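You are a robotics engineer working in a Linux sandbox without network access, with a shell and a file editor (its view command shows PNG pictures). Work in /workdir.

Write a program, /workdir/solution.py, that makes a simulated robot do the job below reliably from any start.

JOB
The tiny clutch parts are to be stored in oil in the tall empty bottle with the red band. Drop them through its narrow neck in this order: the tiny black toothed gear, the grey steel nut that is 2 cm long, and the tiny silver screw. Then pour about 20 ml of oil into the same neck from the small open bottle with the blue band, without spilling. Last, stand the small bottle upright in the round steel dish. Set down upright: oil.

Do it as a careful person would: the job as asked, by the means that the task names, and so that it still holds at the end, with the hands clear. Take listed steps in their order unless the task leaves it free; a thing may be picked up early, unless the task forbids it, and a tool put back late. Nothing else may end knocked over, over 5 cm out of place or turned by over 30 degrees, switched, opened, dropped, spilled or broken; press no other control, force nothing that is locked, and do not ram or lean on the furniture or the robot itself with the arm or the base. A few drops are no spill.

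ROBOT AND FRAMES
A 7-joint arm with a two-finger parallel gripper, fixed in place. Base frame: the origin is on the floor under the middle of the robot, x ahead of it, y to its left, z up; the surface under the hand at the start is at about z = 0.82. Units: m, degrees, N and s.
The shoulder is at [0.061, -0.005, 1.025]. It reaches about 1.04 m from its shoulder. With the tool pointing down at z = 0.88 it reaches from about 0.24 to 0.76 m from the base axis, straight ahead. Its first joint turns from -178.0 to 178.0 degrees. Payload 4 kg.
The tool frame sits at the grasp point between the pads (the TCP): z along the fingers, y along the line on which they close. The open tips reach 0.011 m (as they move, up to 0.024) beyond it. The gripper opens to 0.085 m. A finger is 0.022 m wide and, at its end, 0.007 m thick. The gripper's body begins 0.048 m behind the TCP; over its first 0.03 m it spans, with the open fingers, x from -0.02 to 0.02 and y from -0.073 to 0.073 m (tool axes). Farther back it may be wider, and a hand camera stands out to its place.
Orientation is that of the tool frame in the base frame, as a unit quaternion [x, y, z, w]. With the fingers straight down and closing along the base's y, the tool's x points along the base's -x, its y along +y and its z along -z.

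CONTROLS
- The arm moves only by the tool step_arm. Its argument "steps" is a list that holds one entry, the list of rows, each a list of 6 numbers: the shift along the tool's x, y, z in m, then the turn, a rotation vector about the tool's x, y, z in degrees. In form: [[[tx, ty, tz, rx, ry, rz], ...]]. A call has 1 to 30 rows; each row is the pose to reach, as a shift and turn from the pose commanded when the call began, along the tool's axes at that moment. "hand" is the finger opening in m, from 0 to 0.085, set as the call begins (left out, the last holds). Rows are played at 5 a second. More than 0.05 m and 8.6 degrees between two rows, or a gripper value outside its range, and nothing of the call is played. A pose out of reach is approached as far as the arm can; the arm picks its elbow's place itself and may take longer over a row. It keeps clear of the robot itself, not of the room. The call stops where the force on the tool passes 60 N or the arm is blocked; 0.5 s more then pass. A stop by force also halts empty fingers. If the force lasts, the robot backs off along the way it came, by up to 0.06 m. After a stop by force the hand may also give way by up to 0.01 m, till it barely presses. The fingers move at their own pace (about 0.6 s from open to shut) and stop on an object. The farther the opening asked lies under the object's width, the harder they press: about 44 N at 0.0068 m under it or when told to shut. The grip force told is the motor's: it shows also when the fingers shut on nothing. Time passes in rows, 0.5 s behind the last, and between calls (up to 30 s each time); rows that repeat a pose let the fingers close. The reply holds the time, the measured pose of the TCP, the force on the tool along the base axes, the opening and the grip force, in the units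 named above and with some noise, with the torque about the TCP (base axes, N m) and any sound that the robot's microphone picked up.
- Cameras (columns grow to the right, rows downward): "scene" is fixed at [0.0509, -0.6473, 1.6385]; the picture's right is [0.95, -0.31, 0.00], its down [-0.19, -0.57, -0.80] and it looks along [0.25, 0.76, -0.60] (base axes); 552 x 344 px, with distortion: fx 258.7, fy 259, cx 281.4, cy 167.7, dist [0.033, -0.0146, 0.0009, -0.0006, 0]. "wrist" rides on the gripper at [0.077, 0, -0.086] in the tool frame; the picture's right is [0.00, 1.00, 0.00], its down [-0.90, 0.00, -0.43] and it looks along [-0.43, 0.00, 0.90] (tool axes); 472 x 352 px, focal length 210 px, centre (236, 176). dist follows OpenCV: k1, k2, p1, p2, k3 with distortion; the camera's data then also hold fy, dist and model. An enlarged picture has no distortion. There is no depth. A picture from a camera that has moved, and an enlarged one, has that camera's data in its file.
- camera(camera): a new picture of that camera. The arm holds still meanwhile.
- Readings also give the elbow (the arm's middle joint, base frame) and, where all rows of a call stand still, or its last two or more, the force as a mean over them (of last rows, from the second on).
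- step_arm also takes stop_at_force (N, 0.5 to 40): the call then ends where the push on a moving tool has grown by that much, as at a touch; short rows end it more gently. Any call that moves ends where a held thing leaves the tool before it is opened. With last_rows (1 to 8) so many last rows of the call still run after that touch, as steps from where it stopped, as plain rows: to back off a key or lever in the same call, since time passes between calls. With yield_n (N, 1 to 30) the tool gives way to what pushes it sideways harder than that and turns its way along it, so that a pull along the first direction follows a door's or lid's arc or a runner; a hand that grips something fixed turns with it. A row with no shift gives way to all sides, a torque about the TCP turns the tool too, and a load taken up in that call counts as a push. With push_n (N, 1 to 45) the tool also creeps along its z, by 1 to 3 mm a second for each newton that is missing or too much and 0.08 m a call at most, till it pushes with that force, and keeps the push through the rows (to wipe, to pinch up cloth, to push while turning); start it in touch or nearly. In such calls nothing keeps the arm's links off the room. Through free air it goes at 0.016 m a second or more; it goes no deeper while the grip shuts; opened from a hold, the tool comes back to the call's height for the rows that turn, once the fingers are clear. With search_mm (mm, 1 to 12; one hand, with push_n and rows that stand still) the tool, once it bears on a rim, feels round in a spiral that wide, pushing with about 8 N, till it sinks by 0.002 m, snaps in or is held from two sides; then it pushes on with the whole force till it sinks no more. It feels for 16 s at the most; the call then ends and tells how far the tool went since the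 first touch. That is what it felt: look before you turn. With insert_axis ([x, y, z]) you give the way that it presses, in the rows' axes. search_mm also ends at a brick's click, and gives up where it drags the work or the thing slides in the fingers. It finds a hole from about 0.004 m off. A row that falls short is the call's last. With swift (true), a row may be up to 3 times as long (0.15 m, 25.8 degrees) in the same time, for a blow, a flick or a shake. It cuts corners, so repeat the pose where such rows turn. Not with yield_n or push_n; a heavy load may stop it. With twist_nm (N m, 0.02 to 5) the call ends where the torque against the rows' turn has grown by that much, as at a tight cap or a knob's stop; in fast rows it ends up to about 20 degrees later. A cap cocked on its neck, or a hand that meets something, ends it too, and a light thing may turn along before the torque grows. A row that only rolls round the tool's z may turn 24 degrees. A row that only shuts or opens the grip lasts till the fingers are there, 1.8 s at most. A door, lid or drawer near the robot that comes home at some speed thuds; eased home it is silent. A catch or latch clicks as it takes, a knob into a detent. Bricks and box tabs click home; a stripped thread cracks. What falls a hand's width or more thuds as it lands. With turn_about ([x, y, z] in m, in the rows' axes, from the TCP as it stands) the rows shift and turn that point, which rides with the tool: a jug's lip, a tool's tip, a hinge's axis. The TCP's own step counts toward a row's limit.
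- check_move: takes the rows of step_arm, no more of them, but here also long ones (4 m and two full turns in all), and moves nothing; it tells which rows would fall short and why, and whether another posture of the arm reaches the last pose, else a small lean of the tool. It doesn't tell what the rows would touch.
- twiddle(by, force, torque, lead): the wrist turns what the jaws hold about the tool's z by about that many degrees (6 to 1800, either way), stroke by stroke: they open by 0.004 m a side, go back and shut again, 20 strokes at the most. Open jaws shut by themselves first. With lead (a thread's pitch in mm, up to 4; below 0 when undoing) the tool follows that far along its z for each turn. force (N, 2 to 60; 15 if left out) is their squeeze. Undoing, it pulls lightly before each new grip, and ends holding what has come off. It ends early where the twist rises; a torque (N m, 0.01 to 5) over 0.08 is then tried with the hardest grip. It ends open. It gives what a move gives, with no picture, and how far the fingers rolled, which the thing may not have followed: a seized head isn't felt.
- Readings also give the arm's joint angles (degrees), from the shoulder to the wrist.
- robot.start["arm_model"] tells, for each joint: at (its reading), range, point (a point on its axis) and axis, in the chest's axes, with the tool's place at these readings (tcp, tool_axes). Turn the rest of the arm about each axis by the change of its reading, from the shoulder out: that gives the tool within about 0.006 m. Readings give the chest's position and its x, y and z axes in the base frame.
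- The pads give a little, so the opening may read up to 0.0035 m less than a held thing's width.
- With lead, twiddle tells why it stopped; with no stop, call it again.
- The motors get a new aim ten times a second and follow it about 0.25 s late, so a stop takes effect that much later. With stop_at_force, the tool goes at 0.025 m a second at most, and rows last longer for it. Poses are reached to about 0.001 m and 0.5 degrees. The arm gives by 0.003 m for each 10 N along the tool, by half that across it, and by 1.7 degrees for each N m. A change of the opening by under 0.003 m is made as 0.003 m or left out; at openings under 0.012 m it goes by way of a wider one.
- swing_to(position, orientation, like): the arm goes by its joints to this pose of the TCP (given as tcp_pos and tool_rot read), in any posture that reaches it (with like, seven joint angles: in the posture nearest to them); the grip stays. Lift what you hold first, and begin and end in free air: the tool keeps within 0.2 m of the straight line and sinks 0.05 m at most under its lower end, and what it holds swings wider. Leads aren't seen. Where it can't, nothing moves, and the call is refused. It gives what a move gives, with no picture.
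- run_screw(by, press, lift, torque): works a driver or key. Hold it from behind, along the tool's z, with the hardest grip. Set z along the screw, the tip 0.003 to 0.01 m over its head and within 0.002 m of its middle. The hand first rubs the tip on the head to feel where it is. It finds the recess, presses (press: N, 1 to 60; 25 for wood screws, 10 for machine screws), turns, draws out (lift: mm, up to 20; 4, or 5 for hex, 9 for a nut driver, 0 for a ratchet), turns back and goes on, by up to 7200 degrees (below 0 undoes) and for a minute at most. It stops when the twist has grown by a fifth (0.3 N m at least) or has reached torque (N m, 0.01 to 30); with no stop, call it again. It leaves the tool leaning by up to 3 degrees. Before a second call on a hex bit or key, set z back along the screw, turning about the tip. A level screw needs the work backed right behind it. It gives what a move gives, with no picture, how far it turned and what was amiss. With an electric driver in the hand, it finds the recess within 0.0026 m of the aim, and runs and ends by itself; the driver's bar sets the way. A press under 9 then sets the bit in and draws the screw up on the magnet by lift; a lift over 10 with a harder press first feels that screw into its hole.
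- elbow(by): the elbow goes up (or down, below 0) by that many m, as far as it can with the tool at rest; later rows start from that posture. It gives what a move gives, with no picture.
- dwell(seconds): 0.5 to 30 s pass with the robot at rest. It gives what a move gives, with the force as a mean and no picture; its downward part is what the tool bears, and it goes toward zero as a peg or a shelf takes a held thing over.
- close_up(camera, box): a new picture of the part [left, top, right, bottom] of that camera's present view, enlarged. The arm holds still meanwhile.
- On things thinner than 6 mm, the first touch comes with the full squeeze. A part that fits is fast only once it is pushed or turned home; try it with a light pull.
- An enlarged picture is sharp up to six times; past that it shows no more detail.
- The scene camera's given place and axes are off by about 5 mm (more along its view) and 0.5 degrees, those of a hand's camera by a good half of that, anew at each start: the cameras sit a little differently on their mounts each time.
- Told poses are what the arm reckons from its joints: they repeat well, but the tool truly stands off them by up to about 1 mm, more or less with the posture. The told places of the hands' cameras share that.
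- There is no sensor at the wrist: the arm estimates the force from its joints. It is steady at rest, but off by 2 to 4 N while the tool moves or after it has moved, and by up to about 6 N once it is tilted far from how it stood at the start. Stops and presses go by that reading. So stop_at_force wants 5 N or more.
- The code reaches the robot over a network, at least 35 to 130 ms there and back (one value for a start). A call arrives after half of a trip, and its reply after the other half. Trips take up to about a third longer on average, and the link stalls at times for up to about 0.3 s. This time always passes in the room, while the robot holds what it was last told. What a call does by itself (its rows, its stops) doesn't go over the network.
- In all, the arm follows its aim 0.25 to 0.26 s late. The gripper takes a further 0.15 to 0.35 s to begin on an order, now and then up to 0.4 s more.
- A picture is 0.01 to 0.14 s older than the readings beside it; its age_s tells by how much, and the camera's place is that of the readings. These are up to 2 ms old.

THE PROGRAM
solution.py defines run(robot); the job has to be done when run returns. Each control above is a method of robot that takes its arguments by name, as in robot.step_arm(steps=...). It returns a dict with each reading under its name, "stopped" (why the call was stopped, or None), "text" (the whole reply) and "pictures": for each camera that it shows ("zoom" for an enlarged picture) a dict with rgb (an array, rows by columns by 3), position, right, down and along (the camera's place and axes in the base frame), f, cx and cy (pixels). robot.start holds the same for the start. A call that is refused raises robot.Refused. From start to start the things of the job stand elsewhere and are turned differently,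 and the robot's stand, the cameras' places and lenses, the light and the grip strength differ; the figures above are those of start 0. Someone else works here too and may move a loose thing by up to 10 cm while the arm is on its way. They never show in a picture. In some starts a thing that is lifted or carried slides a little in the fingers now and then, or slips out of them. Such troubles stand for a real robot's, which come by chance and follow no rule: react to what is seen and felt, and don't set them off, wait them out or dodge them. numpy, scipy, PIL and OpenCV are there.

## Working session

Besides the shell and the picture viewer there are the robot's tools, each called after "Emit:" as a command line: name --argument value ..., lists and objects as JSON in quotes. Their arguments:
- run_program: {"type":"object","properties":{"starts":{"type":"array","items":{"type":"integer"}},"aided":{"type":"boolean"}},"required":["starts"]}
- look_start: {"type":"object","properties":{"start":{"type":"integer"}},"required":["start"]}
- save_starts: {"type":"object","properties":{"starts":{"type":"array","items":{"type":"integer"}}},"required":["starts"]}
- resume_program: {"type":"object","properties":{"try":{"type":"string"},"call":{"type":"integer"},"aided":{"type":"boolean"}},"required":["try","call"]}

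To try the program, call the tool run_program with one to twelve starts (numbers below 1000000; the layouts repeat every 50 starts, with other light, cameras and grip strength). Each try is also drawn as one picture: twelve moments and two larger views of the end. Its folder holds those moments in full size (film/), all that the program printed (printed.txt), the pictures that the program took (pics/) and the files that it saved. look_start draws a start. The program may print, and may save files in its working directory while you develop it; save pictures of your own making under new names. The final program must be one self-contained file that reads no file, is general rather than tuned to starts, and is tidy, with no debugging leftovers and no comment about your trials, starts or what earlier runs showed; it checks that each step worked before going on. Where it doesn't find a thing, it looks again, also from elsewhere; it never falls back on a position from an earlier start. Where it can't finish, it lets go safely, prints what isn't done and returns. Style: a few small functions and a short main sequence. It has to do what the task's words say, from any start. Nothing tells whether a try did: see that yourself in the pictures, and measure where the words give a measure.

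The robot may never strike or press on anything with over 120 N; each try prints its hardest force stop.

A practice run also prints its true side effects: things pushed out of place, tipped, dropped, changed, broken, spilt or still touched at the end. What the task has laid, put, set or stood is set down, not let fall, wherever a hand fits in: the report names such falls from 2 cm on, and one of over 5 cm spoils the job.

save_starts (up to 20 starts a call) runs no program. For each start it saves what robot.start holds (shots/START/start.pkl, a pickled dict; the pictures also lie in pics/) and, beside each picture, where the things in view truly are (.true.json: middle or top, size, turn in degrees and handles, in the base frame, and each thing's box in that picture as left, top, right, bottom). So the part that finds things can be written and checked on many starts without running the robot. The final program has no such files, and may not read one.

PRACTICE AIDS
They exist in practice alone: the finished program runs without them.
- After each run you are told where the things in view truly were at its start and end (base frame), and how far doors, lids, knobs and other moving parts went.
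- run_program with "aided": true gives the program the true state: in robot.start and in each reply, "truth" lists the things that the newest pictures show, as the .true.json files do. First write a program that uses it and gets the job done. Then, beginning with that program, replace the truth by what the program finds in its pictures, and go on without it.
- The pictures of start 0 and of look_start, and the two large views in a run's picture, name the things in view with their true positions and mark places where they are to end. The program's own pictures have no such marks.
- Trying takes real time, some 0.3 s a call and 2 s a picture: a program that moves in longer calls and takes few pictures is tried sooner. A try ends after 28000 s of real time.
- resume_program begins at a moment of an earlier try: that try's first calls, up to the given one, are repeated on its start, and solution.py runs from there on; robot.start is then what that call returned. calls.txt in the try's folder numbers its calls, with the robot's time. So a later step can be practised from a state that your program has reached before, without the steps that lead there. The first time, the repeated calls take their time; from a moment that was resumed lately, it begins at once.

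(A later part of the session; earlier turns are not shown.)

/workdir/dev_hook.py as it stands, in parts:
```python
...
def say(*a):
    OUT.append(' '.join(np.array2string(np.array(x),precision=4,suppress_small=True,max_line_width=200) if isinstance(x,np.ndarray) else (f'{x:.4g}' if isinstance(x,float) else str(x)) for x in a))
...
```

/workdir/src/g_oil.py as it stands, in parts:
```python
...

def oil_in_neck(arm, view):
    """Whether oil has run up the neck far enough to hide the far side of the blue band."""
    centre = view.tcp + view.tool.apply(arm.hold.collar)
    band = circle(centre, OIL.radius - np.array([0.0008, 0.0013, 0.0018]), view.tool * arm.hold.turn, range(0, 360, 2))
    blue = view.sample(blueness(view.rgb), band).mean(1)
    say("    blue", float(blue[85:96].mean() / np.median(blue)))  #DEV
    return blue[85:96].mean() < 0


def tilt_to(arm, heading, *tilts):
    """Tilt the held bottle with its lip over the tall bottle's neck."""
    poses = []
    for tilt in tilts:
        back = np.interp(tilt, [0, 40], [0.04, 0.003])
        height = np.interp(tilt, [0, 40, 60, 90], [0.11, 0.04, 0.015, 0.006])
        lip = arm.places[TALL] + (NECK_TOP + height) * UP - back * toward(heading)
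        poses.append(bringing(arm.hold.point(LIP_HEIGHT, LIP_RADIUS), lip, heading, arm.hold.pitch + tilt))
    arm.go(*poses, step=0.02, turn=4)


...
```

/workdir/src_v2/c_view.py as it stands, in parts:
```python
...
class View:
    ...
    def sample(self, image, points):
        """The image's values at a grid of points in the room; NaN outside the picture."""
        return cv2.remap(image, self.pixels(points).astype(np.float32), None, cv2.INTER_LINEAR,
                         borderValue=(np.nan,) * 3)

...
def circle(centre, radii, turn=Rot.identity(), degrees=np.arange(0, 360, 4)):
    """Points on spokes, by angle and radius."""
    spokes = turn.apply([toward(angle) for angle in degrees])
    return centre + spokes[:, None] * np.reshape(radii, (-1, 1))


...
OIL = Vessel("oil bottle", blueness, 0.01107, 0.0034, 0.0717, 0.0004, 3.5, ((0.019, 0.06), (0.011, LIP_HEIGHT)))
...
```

```bash
cd /workdir && cat src/d_parts.py src/e_find.py src/f_drop.py; cat t_neck5.py; cat t_check.py
```

```text
# ---------------------------------------------------------------- the small parts

Blob = namedtuple("Blob", "point length width heading shade teeth hole")
Part = namedtuple("Part", "name lengths grips")
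Grip = namedtuple("Grip", "point heading height cost")


def disc(size):
    return cv2.getStructuringElement(cv2.MORPH_ELLIPSE, (2 * round(size / 2) + 1,) * 2)


def things_mask(view, step):
    """A plan of the table: its grid, its brightness over the mat's, and where something lies on it."""
    grid = view.plan(0.003, step)
    grey = view.sample(cv2.GaussianBlur(view.rgb[..., 1:].mean(-1), (0, 0), 0.8), grid)
    seen = np.isfinite(grey)
    grey = np.where(seen, grey / np.nanmedian(grey), 1).astype(np.float32)
    pixel = np.linalg.norm(view.origin - grid[seen].mean(0)) / view.f
    slope = np.hypot(*np.gradient(grey)) * pixel / step
    edges = (slope > max(0.03, 4 * np.median(slope[seen]))) | ~seen
    edges = cv2.morphologyEx(edges.astype(np.uint8), cv2.MORPH_CLOSE, disc(0.001 / step))
    _, labels, stats, _ = cv2.connectedComponentsWithStats(1 - edges, connectivity=4)
    mat = (stats[:, cv2.CC_STAT_AREA] * step ** 2 > 0.012 ** 2) & (np.arange(len(stats)) > 0)
    mat &= np.abs(np.bincount(labels.ravel(), grey.ravel()) / stats[:, cv2.CC_STAT_AREA] - 1) < 0.45
    mask = cv2.erode((~mat[labels]).astype(np.uint8), disc(3 * pixel / step))
    return grid, grey, cv2.morphologyEx(mask, cv2.MORPH_OPEN, disc(0.0018 / step))


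def toothiness(view, point):
    """The share of the contrast on a small circle near the point that comes from ten teeth."""
    shares, grey = [], view.rgb.mean(-1)
    for shift in product(np.arange(-0.0012, 0.0013, 0.0003), np.arange(-0.0012, 0.0013, 0.0003), [0.005]):
        power = np.abs(np.fft.rfft(view.sample(grey, circle(point + shift, [0.0034, 0.0038])).mean(1))[1:]) ** 2
        shares.append(power[9] / (power.sum() + 1))
    return max(shares)


def blobs(view, step, lengths):
    """The small things of such lengths that lie by themselves on the table, each heading toward its thinner end."""
    grid, grey, mask = things_mask(view, step)
    _, labels, stats, _ = cv2.connectedComponentsWithStats(mask)
    areas = stats[:, cv2.CC_STAT_AREA] * step ** 2
    for label in np.flatnonzero((areas > 0.0038 ** 2) & (areas < 0.018 ** 2)):
        points, shades = grid[labels == label], grey[labels == label]
        point = points.mean(0)
        axes = np.linalg.svd(points[:, :2] - point[:2], full_matrices=False)[2]
        spread = (points - point)[:, :2] @ axes.T
        length, width = np.ptp(spread, axis=0)
        heading = np.degrees(np.arctan2(*axes[0, ::-1])) + 180 * (spread[:, 0].max() < length / 2)
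        if label and lengths[0] < length < lengths[1] and width < 0.016:
            radius = np.linalg.norm(points - point, axis=1)
            hole = np.percentile(shades[radius < 0.0022], 80) / np.percentile(shades, 80)
            yield Blob(np.r_[point[:2], TABLE], length, width, heading, np.percentile(shades, 70),
                       toothiness(view, point), hole)


def clearance(view, points, step=0.0003):
    """How far the view shows the points to be from the things on the table; below zero where they may touch."""
    grid, _, mask = things_mask(view, step)
    gap = step * (cv2.distanceTransform(1 - mask, cv2.DIST_L2, 5) - cv2.distanceTransform(mask, cv2.DIST_L2, 5))
    cells = (view.points(view.pixels(points), grid[0, 0]) - grid[0, 0])[..., :2] / step
    cells = np.clip(cells.round(), 0, np.array(gap.shape) - 1).astype(int)
    return gap[cells[..., 0], cells[..., 1]]


def cover(view, points):
    """How much of the picture about each point is not of the mat's tint, from 0 to 1: it shows dull, tall things."""
    tint = cv2.GaussianBlur(np.log((view.rgb[..., 2] + 10) / (view.rgb[..., 1] + 10)), (0, 0), 2)
    other = cv2.GaussianBlur((np.abs(tint - np.median(tint)) > 0.05).astype(np.float32), (0, 0), 10)
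    return cv2.remap(other, view.pixels(points).astype(np.float32), None, cv2.INTER_LINEAR, None, cv2.BORDER_REPLICATE)


def grips(blob, height, turns=range(0, 360, 5), back=0.0, skew_cost=0.0):
    """Ways to pinch a blob `back` behind its middle, with the finger tips at this height above the table."""
    point = blob.point - back * toward(blob.heading)
    return [Grip(point, blob.heading + turn, height, skew_cost * abs(toward(turn)[1])) for turn in turns]


def gear_grips(blob):
    """The grips for the gear lying flat or on its side; None if the blob is something else."""
    if blob.width > 0.0075 and blob.length < 0.0115 and blob.teeth > 0.4:
        return grips(blob, 0.003)
    if blob.width > 0.0075 and blob.length < 0.014 and blob.shade < 0.9:
        return grips(blob, 0.001)


def nut_grips(blob):
    """The grips for the nut standing, or lying: then by its thick end, which is to go through the neck first."""
    if blob.length < 0.0135 and blob.width > 0.0085 and blob.teeth < 0.3 and blob.hole > 0.7 and blob.shade > 0.9:
        return grips(blob, 0.0055)
    if 0.018 < blob.length and 0.008 < blob.width < 0.0135 and blob.shade < 1.5:
        return grips(blob, 0.001, (0, 180), back=0.0035)


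def screw_grips(blob):
    """The grips for the screw lying, best square to its sides, or standing on its head."""
    if 0.0075 < blob.length < 0.011 and 0.0045 < blob.width < 0.0072 and blob.shade > 1.15:
        return grips(blob, -0.0008, range(0, 360, 15), skew_cost=0.012)
    if blob.length < 0.0065 and blob.width > 0.0045 and blob.shade > 1.5:
        return grips(blob, -0.0008)


GEAR = Part("gear", (0.007, 0.018), gear_grips)
NUT = Part("nut", (0.008, 0.028), nut_grips)
SCREW = Part("screw", (0.0045, 0.014), screw_grips)


# ---------------------------------------------------------------- finding things

def viewpoint(arm, point, height=0.32):
    """A pose that shows the point from above, or past both bottles while one is carried; None if out of reach."""
    if arm.hold:
        options = [Pose(point - 0.2 * toward(heading), heading, BOTTLE_PITCH).at_height(CARRY_HEIGHT)
                   for heading in bearing(point) + arm.side * np.arange(85, -86, -17)
                   if apart(point - 0.1 * toward(heading), arm.places[TALL]) > 0.085]
    else:
        options = [bringing(CAMERA_PLACE, np.r_[point[:2], TABLE + height], bearing(point), pitch)
                   for pitch in (90, 80, 70, 60)]
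    return next(filter(reachable, options), None)


def search(arm, near, spacing, height, guesses):
    """Look over the table outward from `near`, and bring the camera to each place that `guesses` names."""
    tiles = [near + spacing * np.array([i, j, 0]) for i, j in product(range(-8, 9), repeat=2)]
    tiles = [tile for tile in tiles if 0.27 < tile[0] < 0.82 and abs(tile[1]) < 0.62]
    tried = []
    for tile in sorted(tiles, key=lambda tile: apart(tile, near)):
        if viewpoint(arm, tile, height):
            arm.travel(viewpoint(arm, tile, height))
            for guess in guesses(tile):
                guess = np.r_[guess[:2], TABLE]
                if guess[0] > 0.23 and viewpoint(arm, guess) and count_near(guess, tried, 0.008) < 2:
                    tried.append(guess)
                    arm.travel(viewpoint(arm, guess))
                    yield guess


def sight(arm, vessel, near):
    """Look at the vessel and note its place; return the view and its ring's edge, or None if it is not there."""
    top = near + vessel.top * UP
    for closer in (1, 1.7):
        view = arm.look(top, closer * vessel.zoom)
        for guess in ring_guesses(view, vessel, patch(top, vessel.radius + 0.025), 0.55 if vessel is DISH else 0.3)[:1]:
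            centre, edge = (guess, ()) if vessel is DISH else fit_ring(view, vessel, guess)
            if vessel is DISH or len(edge) >= 30 and abs(centre[2] - top[2]) < 0.015:
                arm.places[vessel] = view.points(view.pixels(centre), top) - vessel.top * UP
                say("  sight", vessel.name, closer, view.scores, len(edge), miss(vessel.name, arm.places[vessel]), round(1000 * (centre - top)[2], 1))  #DEV
                return view, edge
    say("  no sight", vessel.name, view.scores)  #DEV


def find_vessel(arm, vessel):
    """Look for the vessel where it last stood, then all over the table; return its place."""
    def guesses(tile):
        view = arm.look(tile, 1.8)
        for cue in CUES[vessel]:
            yield from ring_guesses(view, cue, view.plan(cue.top, 0.001), least)[:2]

    near = arm.places.get(vessel, MIDDLE)
    if vessel in arm.places and viewpoint(arm, near):
        arm.travel(viewpoint(arm, near))
        if sight(arm, vessel, near):
            return arm.places[vessel]
    for height, least in ((0.48, 0.55), (0.38, 0.3)):
        for guess in search(arm, near, 0.2, height, guesses):
            if sight(arm, vessel, guess):
                return arm.places[vessel]
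    raise Trouble(f"the {vessel.name} was not found")


def check_neighbours(arm, point):
    """Look again for the vessels that may have been moved into the hand's way at this point."""
    for vessel in (TALL, DISH, OIL):
        if 0 < apart(arm.places[vessel], point) < 0.25:
            find_vessel(arm, vessel)


def find_part(arm, part, near, skip):
    """The blob of the part, or None; the places in `skip` have been tried in vain."""
    def guesses(tile):
        points = [blob.point for blob in blobs(arm.look(tile, 2.5), 0.0004, part.lengths)]
        points = [point for point in points if apart(point, arm.places[TALL]) > 0.035]
        return sorted(points, key=lambda point: apart(point, near))

    for guess in search(arm, near, 0.13, 0.32, guesses):
        for blob in blobs(arm.look(guess, 6), 0.0002, part.lengths):
            say("  blob", part.name, blob.point[:2], *(round(1000 * v, 1) for v in blob[1:3]), np.array(blob[4:7]).round(2), bool(part.grips(blob)), nearest(blob.point))  #DEV
            if part.grips(blob) and apart(blob.point, guess) < 0.008 and count_near(blob.point, skip, 0.004) < 4:
                return blob


def bottle_floor(arm):
    """The tall bottle's floor seen through its neck: its log brightness on a millimetre grid."""
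    place = find_vessel(arm, TALL)
    pose = bringing(CAMERA_PLACE + arm.error[:3], place + 0.22 * UP, bearing(place), 90)
    if reachable(pose):
        arm.go(pose, step=0.02)
    view, grid = arm.look(place, 4), patch(place + 0.006 * UP, 0.029)
    shade = np.log(view.sample(cv2.GaussianBlur(view.rgb.mean(-1), (0, 0), 1.5), grid) + 10)
    shade[np.linalg.norm((grid - place)[..., :2], axis=-1) > 0.028] = np.nan
    return np.nan_to_num(shade - np.nanmedian(shade))


def calibrate(arm):
    """Find how the camera sits on its mount, from the tall bottle's band seen from six sides."""
    place, sightings = find_vessel(arm, TALL), []
    for turn, back in ((0, 0), (80, 0), (80, 0.07), (0, 0.07), (-80, 0.07), (-80, 0)):
        heading, height = bearing(place) + turn, 0.24 if turn else 0.33
        arm.go(lifted(Pose(place - back * toward(heading), heading, 90), TABLE + height))
        sightings.append(sight(arm, TALL, place))
    sightings = [sighting for sighting in sightings if sighting]
    error, misfit = mount_error(sightings, place)
    say("calibration", 1000 * error, misfit, len(sightings))  #DEV
    if len(sightings) < 5 or misfit > 0.3:
        raise Trouble("the views of the tall bottle do not agree")
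    arm.error = error


def survey(arm):
    arm.swing(viewpoint(arm, MIDDLE, 0.48))
    calibrate(arm)
    arm.floor = bottle_floor(arm)
    for vessel in (OIL, DISH):
        find_vessel(arm, vessel)


# ---------------------------------------------------------------- dropping the parts

# points on the outline of the opened fingers and of the links above them, in the tool frame
FINGERS = np.array([(x * wide, side * (PART_OPENING / 2 + thick), TIP - up)
                    for wide, thick, up in ((0.011, 0.0035, 0), (0.011, 0.007, 0), (0.009, 0.012, 0.0045),
                                            (0.009, 0.017, 0.021))
                    for x in np.linspace(-1, 1, 9) for side in (-1, 1)])
LINKS = np.array([(x * wide, side * out, TIP - up)
                  for wide, out, up in ((0.011, 0.025, 0.02), (0.014, 0.038, 0.048), (0.02, 0.015, 0.048))
                  for x in (-1, 0, 1) for side in (-1, 1)])


def pinch(arm, grip, lean, shift):
    """A leaning pose with the grip's point `shift` off the finger tips' middle, that spot, and the pose's cost."""
    outward, spot = bearing(grip.point), np.array([shift, 0, TIP])
    turn = (grip.heading - outward + 180) % 360 - 180
    pose = bringing(spot, grip.point, outward + turn, 90 + lean)
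    raised = TABLE - (pose.point + pose.turn.apply(FINGERS))[:, 2].min()
    missed = sum((toward(pose.heading) @ toward(heading)) ** 6
                 for point, heading in arm.misses if apart(point, grip.point) < 0.012)
    cost = grip.cost + 0.15 * abs(shift) + 2 * raised + 1e-5 * abs(turn) + 1e-4 * abs(lean) + 0.004 * missed
    return pose.shifted((raised + grip.height) * UP), spot, cost


def plan_pinch(arm, part, blob, views):
    """The pose that pinches the part clear of its neighbours, and the part's place in the tool frame."""
    choices = product(part.grips(blob), (0, 3, -3, 7, -7, 14, -14, 21, -21), np.linspace(-0.006, 0.006, 7))
    poses, spots, costs = zip(*(pinch(arm, *choice) for choice in choices))
    fingers, links = (np.array([p.point + p.turn.apply(outline) for p in poses]) for outline in (FINGERS, LINKS))
    gaps = np.max([clearance(view, fingers) for view in views], axis=0).min(1)
    if np.mean(gaps > 0.003) > 0.1:
        costs += 0.02 * np.min([cover(view, links) for view in views], axis=0).max(1)
    say("  open share", float(np.mean(gaps > 0.003)), float(gaps.max()))  #DEV
    for k in np.argsort(costs - np.minimum(gaps, 0.003)):
        path = [poses[k].shifted(up * UP) for up in (0, 0.03, 0.06)]
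        if gaps[k] > -0.001 and reachable(*path) and min(room(p, PART_OPENING, arm.places) for p in path) > 0.008:
            say("  pinch", path[0].heading, path[0].pitch, spots[k][0], float(gaps[k]), room(path[0], PART_OPENING, arm.places))  #DEV
            return poses[k], spots[k]
    raise Trouble(f"there is no room to take the {part.name}")


def views_of(arm, point):
    """Pictures of a point from above and from both sides."""
    for aside in (0, 0.11, -0.11):
        pose = viewpoint(arm, point + aside * toward(bearing(point) + 90))
        if pose:
            arm.travel(pose)
            yield arm.look(point, 5)


def pick(arm, part, blob):
    """Take the part up; return its place in the tool frame, allowing for a thin one to creep along the pads."""
    check_neighbours(arm, blob.point)
    pose, spot = plan_pinch(arm, part, blob, list(views_of(arm, blob.point)))
    arm.grip(PART_OPENING)
    arm.travel(pose.shifted(0.06 * UP))
    arm.go(pose, step=0.003, stop_at_force=7)
    say("  down", 1000 * (arm.pose.point - pose.point)[2], arm.reply["wrist_force"])  #DEV
    if arm.pose.point[2] < pose.point[2] + 0.0035:
        arm.grip(0.0)
    say("  gripped", part.name, arm.reply["width"], arm.reply["finger_force"], 1000 * (arm.pose.point - pose.point), arm.reply["wrist_force"])  #DEV
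    if not arm.holding or arm.reply["width"] > 0.012:
        arm.misses.append((blob.point, pose.heading))
        arm.grip(PART_OPENING)
        raise Trouble(f"the {part.name} was not caught")
    arm.taken_at = pose
    arm.go(pose.shifted(0.035 * UP), step=0.01)
    return spot * [0.3 if arm.reply["width"] < 0.006 else 1, 1, 1]


def drop(arm, spot):
    """Let the held part fall into the tall bottle's neck, and feel that it does not lie on the rim."""
    def over_neck(height):
        return bringing(spot, arm.places[TALL] + (NECK_TOP + height) * UP, bearing(arm.places[TALL]), 90)

    for _ in range(5):
        arm.travel(over_neck(0.05))
        aim = arm.places[TALL]
        if not sight(arm, TALL, aim):
            find_vessel(arm, TALL)
        elif apart(aim, arm.places[TALL]) < 0.004:
            arm.go(over_neck(0.016), step=0.01)
            arm.go(over_neck(0.004), step=0.003, stop_at_force=6)
            arm.look(arm.pose.point - TIP * UP, 4)  #DEV
            say("  drop", arm.reply["width"], inhand(arm))  #DEV
            arm.grip(PART_OPENING)
            arm.grip(0.0)
            if not arm.holding:
                return
            say("  trouble: on the rim", arm.reply["width"])  #DEV
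            spot = spot - [np.copysign(0.0045, spot[0]), 0, 0]
    raise Trouble("the part does not go through the tall bottle's neck")


def has_landed(arm):
    """Whether the tall bottle's floor shows something that was not there at the last look."""
    before, arm.floor = arm.floor, bottle_floor(arm)
    change = np.maximum(arm.floor - cv2.dilate(before, None), cv2.erode(before, None) - arm.floor)
    say("  floor", float(cv2.blur(change.clip(0, 0.15), (4, 4)).max()))  #DEV
    return cv2.blur(change.clip(0, 0.15), (4, 4)).max() > 0.05


def bring_over_neck(arm, part, blob):
    """Take the part and drop it; return whether it fell over the neck, be it by a slip."""
    try:
        drop(arm, pick(arm, part, blob))
        return True
    except Trouble as trouble:
        say("  trouble", trouble)  #DEV
        if arm.holding:
            raise
        return isinstance(trouble, Slip) and apart(arm.pose.point, arm.places[TALL]) < 0.02


def store_part(arm, part):
    """Drop the part through the neck, and again until it shows in the bottle or lies nowhere on the table."""
    near, fell_over_neck, tried = arm.part_place, False, []
    while len(tried) < 10 and (blob := find_part(arm, part, near, tried)):
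        arm.part_place = blob.point
        tried.append(blob.point)
        fell_over_neck |= bring_over_neck(arm, part, blob)
        near = np.r_[arm.pose.point[:2], TABLE]
        if fell_over_neck and has_landed(arm):
            return
    if not fell_over_neck:
        raise Trouble(f"the {part.name} was not {'caught' if tried else 'found'}")
    print(f"The {part.name} fell over the neck, but is not seen in the bottle.")
import pickle,numpy as np
R=[(r,o) for r,o in pickle.load(open('neck.pkl','rb')) if any(x[0]=='on' for x in o)]
TRUE={'045_start40':19,'045_start131':21,'045_start132':18,'045_start134':20,'045_start135':22,'045_start136':20,'045_start138':21,'045_start139':21}
for rad in ((0,3),(1,4),(2,5),(3,6)):
  for half in (5,3):
    def f(a): s=a[8-half:9+half,rad[0]:rad[1]].mean((0,1)); return s[2]/s[1]
    for thr in (0.85,0.8):
        sh,pre,end,full,ml=[],[],[],[],[]
        for r,o in R:
            k=[x[0] for x in o].index('on'); v=[f(x[2]) for x in o]; first=next(i for i,x in enumerate(o) if x[1]>60 and i>k-30)
            j=next((i for i in range(first,k+5) if v[i]<thr),k+9)
            if r>'045': sh.append(j-k)
            if r in TRUE: ml.append(TRUE[r]+2.05*(j-k))
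            pre.append(min(v[first:k-3])); full.append(max(v[k+2:k+4])); end+=[x for x,y in zip(v,o) if y[0]=='end']
        print(rad,half,thr,'shift',dict(zip(*map(np.ndarray.tolist,np.unique(sh,return_counts=True)))),'pre min %.2f end min %.2f full max %.2f'%(min(pre),min(end),max(full)),'ml %.1f sd %.2f'%(np.mean(ml),np.std(ml)))
"""Offline judge from a try's pics/ alone: oil level before and after, and a montage of the tall bottle's bottom."""
from t_lib import *
import sys,re,os
from multiprocessing import Pool
def yellowness(rgb): return (rgb[..., :2].mean(-1) - rgb[..., 2]) / (rgb[..., 1] + rgb[..., 2] + 40)
def view_of(f):
    p=load(f); told=Rot.from_matrix(np.column_stack([p['right'],p['down'],p['along']])); tool=told*CAMERA_TURN.inv()
    v=View(p,p['position']-tool.apply(CAMERA_PLACE),np.zeros(6)); v.name=os.path.basename(f)[:3]
    v.pitch=np.degrees(np.arccos(np.clip(-tool.apply(UP)[2],-1,1))); v.pitch=90-v.pitch if tool.apply([1,0,0])[2]>0 else 90+v.pitch
    return v
def gauge(v):
    hold=new_hold(v,first_hold())
    if hold is None or abs(hold.pitch-v.pitch)>7: return None
    c=v.tcp+v.tool.apply(hold.collar); rgb=cv2.GaussianBlur(v.rgb,(0,0),0.8); Y=yellowness(rgb)
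    Y[cv2.dilate((blueness(rgb)>0.2).astype(np.uint8),disc(7))>0]=np.nan
    axis=(v.tool*hold.turn).apply(UP); best=[]
    for h in np.arange(0.012,0.057,0.00025):
        ring=circle(c-(OIL.top-h)*axis,0.0178+np.array([-0.0004,0.0004]),degrees=np.arange(0,360,3))
        sh=np.array([[x,y,0] for x in np.arange(-0.002,0.0021,0.00025) for y in np.arange(-0.002,0.0021,0.00025)])
        s=v.sample(Y,(ring[None]+sh[:,None,None]).reshape(len(sh),-1,3)).reshape(len(sh),-1,2)
        e=np.clip(s[...,0]-s[...,1],-0.06,0.06); sc=np.nansum(e,1)/(np.isfinite(e).sum(1)+15)
        best.append((sc.max(),h))
    s,h=max(best); return round(1000*h,1),round(float(s),3)
def job(r):
    V_=[view_of(f) for f in sorted(glob.glob(r+'/pics/*_zoom.png'),key=lambda f:int(os.path.basename(f).split('_')[0]))]
    tr=[v for v in V_ if 505<v.f<540 and 17<v.pitch and v.name>'000']
    side=[i for i,v in enumerate(V_) if 17<v.pitch<45 and 505<v.f<540]
    poured=[i for i,v in enumerate(V_) if v.pitch>112 and 505<v.f<540 and side and i>side[0]]
    if not poured: return r,None,None,None,[]
    A=[gauge(V_[i]) for i in side if i<poured[0]][-4:]; B=[gauge(V_[i]) for i in side if i>poured[-1]][-3:]
    A=[a for a in A if a]; B=[b for b in B if b]
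    ml=np.median([a[0] for a in A])-max(B,key=lambda b:b[1])[0] if A and B else None
    return r,A,B,ml,[V_[i].picture['rgb'] for i in range(len(V_)) if side[0]<i<poured[0] and V_[i].f>690][:1]
if __name__=='__main__':
    with Pool(2) as p:
        R=p.map(job,sorted(sum((glob.glob(f'runs/{a}*') for a in sys.argv[1:]),[])))
    for r,A,B,ml,_ in R: print(r[5:],'before',A,'after',B,'ML',ml and round(0.995*ml,1))
    m=[0.995*x[3] for x in R if x[3]]; print('mean',np.mean(m),'sd',np.std(m))
```

```bash
cd /workdir && cp -r src src_v3 && python - <<'EOF'
p='src/g_oil.py'; s=open(p).read()
a=s.index('def oil_in_neck'); b=s.index('def tilt_to')
new='''def oil_in_neck(arm, view):
    """Whether amber oil has run up the neck far enough to hide the far side of the blue band."""
    centre, radii = view.tcp + view.tool.apply(arm.hold.collar), OIL.radius - np.array([0.0012, 0.0016, 0.002])
    band = circle(centre, radii, view.tool * arm.hold.turn, range(170, 191, 2))
    _, green, blue = view.sample(view.rgb, band).mean((0, 1))
    say("    blue", float(blue / green))  #DEV
    return blue < 0.85 * green


'''
open(p,'w').write(s[:a]+new+s[b:])
EOF
python build.py && cat t_neck4.py | head -40; cat dev_hook.py; cat t_sum.py
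```

```text
1035 lines
from t_neck import *
from multiprocessing import Pool
RAD=np.arange(0.0008,0.0034,0.0004)
def job(r):
    Ls=[e for e in getlog('runs/'+r) if e['tag'].startswith('track') and e['pic']['f']>400]
    out=[];k=-1;state='pre'
    for l in open(f'runs/{r}/log.txt'):
        if l.startswith('  onset'): state='post'; out[-1][0]='on'
        if l.startswith('    blue') and state=='post': out[-1][0]='end'
        if l.startswith('  track'):
            k+=1; m=re.findall(r'\[(.*?)\]',l); w=l.split(); hold=Hold(np.array(m[1].split(),float)/1000,float(w[-5])); tilt=float(w[-2])
            if k>=len(Ls): break
            v=V(Ls[k]); c=v.tcp+v.tool.apply(hold.collar)
            out.append([state,tilt,v.sample(v.rgb,circle(c,OIL.radius-RAD,v.tool*hold.turn,range(164,197,2)))])
    return r,out
if __name__=='__main__':
    rs=[r[5:] for a in ('031','032','042','045','046','047') for r in sorted(glob.glob(f'runs/{a}*'))]
    with Pool(2) as p: R=p.map(job,rs)
    pickle.dump(R,open('neck.pkl','wb'))


# ================= practice harness (not part of the final program)
import pickle, traceback, builtins, inspect
LOG, OUT, TR = [], [], {}
def say(*a):
    OUT.append(' '.join(np.array2string(np.array(x),precision=4,suppress_small=True,max_line_width=200) if isinstance(x,np.ndarray) else (f'{x:.4g}' if isinstance(x,float) else str(x)) for x in a))
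def where():
    return '<'.join(f.function for f in inspect.stack(0)[2:8] if f.function not in ('call','look','move','go','run','<genexpr>','<listcomp>','<lambda>'))
TRUE_NAMES={'tall bottle':'fuel bottle','oil bottle':'shock oil bottle','dish':'steel parts dish'}
def miss(name,p):
    t=TR.get(TRUE_NAMES[name]); return (1000*(p[:2]-t['centre'][:2])).round(1) if t and t['centre'] else ''
def nearest(p):
    ts=[t for t in TR.values() if t['centre']]
    if not ts: return ''
    t=min(ts,key=lambda t:apart(t['centre'],p)); return f"{t['name']} {1000*apart(t['centre'],p):.1f}"
def true_tilt(): return TR.get('shock oil bottle',{}).get('tilt')
def inhand(arm):
    ts=[TR[n] for n in ('pinion gear','clutch nut','clutch screw') if n in TR and TR[n]['centre']]
    if not ts: return ''
    t=min(ts,key=lambda t:np.linalg.norm(arm.pose.point-t['centre'])); return f"{t['name']} off neck {(1000*(np.array(t['centre'])-TR['fuel bottle']['centre'])).round(1)}"
OIL_RADIUS=0.0178
def yellowness(rgb):
    return (rgb[..., :2].mean(-1) - rgb[..., 2]) / (rgb[..., 1] + rgb[..., 2] + 40)


def level(arm):
    """The oil in the held bottle in ml, from the width of its surface while the bottle is upright."""
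    track(arm)
    arm.travel(viewpoint(arm, arm.places[TALL])._replace(pitch=arm.hold.pitch))
    arm.wait(1.5)
    view, _ = track(arm)
    image, turn = yellowness(cv2.GaussianBlur(view.rgb, (0, 0), 0.8)), view.tool * arm.hold.turn
    levels, sides, edges = np.arange(0.008, 0.057, 0.00025), np.r_[50:105:2, -50:-105:-2], []
    for level in levels:
        centre = view.tcp + view.tool.apply(arm.hold.point(level))
        inside, outside = view.sample(image, circle(centre, OIL_RADIUS + np.array([-0.0003, 0.0003]), turn, sides)).T
        edges.append(np.clip(np.nan_to_num(inside - outside), -0.05, 0.05).mean())
    edges=np.array(edges); k=np.flatnonzero(edges>0.6*edges.max())[-1]
    while k>0 and edges[k-1]>=edges[k]: k-=1
    say("LEVEL", 1000 * levels[np.argmax(edges)], float(max(edges)), 'outer', 1000*levels[k])


class Spy:
    def __init__(s, robot):
        s.r=robot; s.start=robot.start; s.Refused=robot.Refused; s.last=robot.start; s.n=0; s.tag=''
        for t in robot.start.get('truth',[]): TR[t['name']]=t
    def __getattr__(s, name):
        def call(**kw):
            s.n+=1
            r=getattr(s.r,name)(**kw)
            if 'tcp_pos' in r: s.last=r
            if r.get('stopped'): say('  STOP',s.n,where(),r['stopped'][:70],r.get('tcp_pos'))
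            if r.get('heard'): say('  heard',s.n,r['heard'])
            for t in r.get('truth',[]) if r.get('pictures') else []:
                o=TR.get(t['name'])
                if o and o['centre'] and t['centre'] and t['name'] in ('fuel bottle','shock oil bottle','steel parts dish','pinion gear','clutch nut','clutch screw') and max(t['centre'][2],o['centre'][2])<0.906 and abs(t['centre'][2]-o['centre'][2])<0.008 and apart(o['centre'],t['centre'])>0.003: say('  MOVED',s.n,t['name'],o['centre'],t['centre'])
                TR[t['name']]=t
            if r.get('pictures'):
                LOG.append(dict(tag=s.tag or where(),n=s.n,pic=list(r['pictures'].values())[0],truth=r.get('truth',[]),p=np.array(s.last['tcp_pos']),q=s.last['tool_rot'],clock=s.last['clock'],width=s.last['width'],joints=s.last['joint angles'],error=ARM[0].error.copy() if ARM else None))
            return r
        return call
ARM=[]
def _wait(self,seconds): self.reply=self.robot.dwell(seconds=seconds)
Arm.wait=_wait
_init=Arm.__init__
def _spy_init(self,robot): _init(self,robot); ARM[:]=[self]
Arm.__init__=_spy_init
_run=globals().get('dev_main') or run
def run(robot):
    spy=Spy(robot)
    try: _run(spy)
    except Exception: say(traceback.format_exc())
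    finally:
        say('end',spy.n,spy.last['clock'])
        pickle.dump(LOG,open('log.pkl','wb')); open('log.txt','w').write('\n'.join(OUT)+'\n')
import sys,re,glob
from t_lib import *
for r in sorted(sum((glob.glob(f'runs/{a}*') for a in sys.argv[1:]),[])):
    txt=open(r+'/log.txt').read(); L=getlog(r); last={}
    for e in L:
        for t in e['truth']:
            if t['centre']: last[t['name']]=t
    ins=[]
    if 'fuel bottle' in last:
        F=last['fuel bottle']['centre']
        ins=[f"{1000*apart(last[n]['centre'],F):.0f}/{1000*(last[n]['centre'][2]-TABLE):.0f}" for n in ('pinion gear','clutch nut','clutch screw') if n in last]
    lv=[(float(a),float(b)) for a,b in re.findall(r'LEVEL (\S+) \S+ outer (\S+)',txt)]
    print(r[5:],'parts',ins,'levels',lv,'ml',round(lv[0][1]-lv[-1][1],1) if lv else None,'onset',re.findall(r'onset (\S+)',txt),'thuds',txt.count('thud'),'slides',len(re.findall(r'track.*True',txt)),'cal',re.findall(r'calibration.*\] (\S+ \d)',txt),txt.splitlines()[-1])
    for l in txt.splitlines():
        if re.search('trouble|TROUBLE|MOVED|Error|STOP(?!.*(set_down|stand_in_dish))',l): print('     ',l[:150])
```

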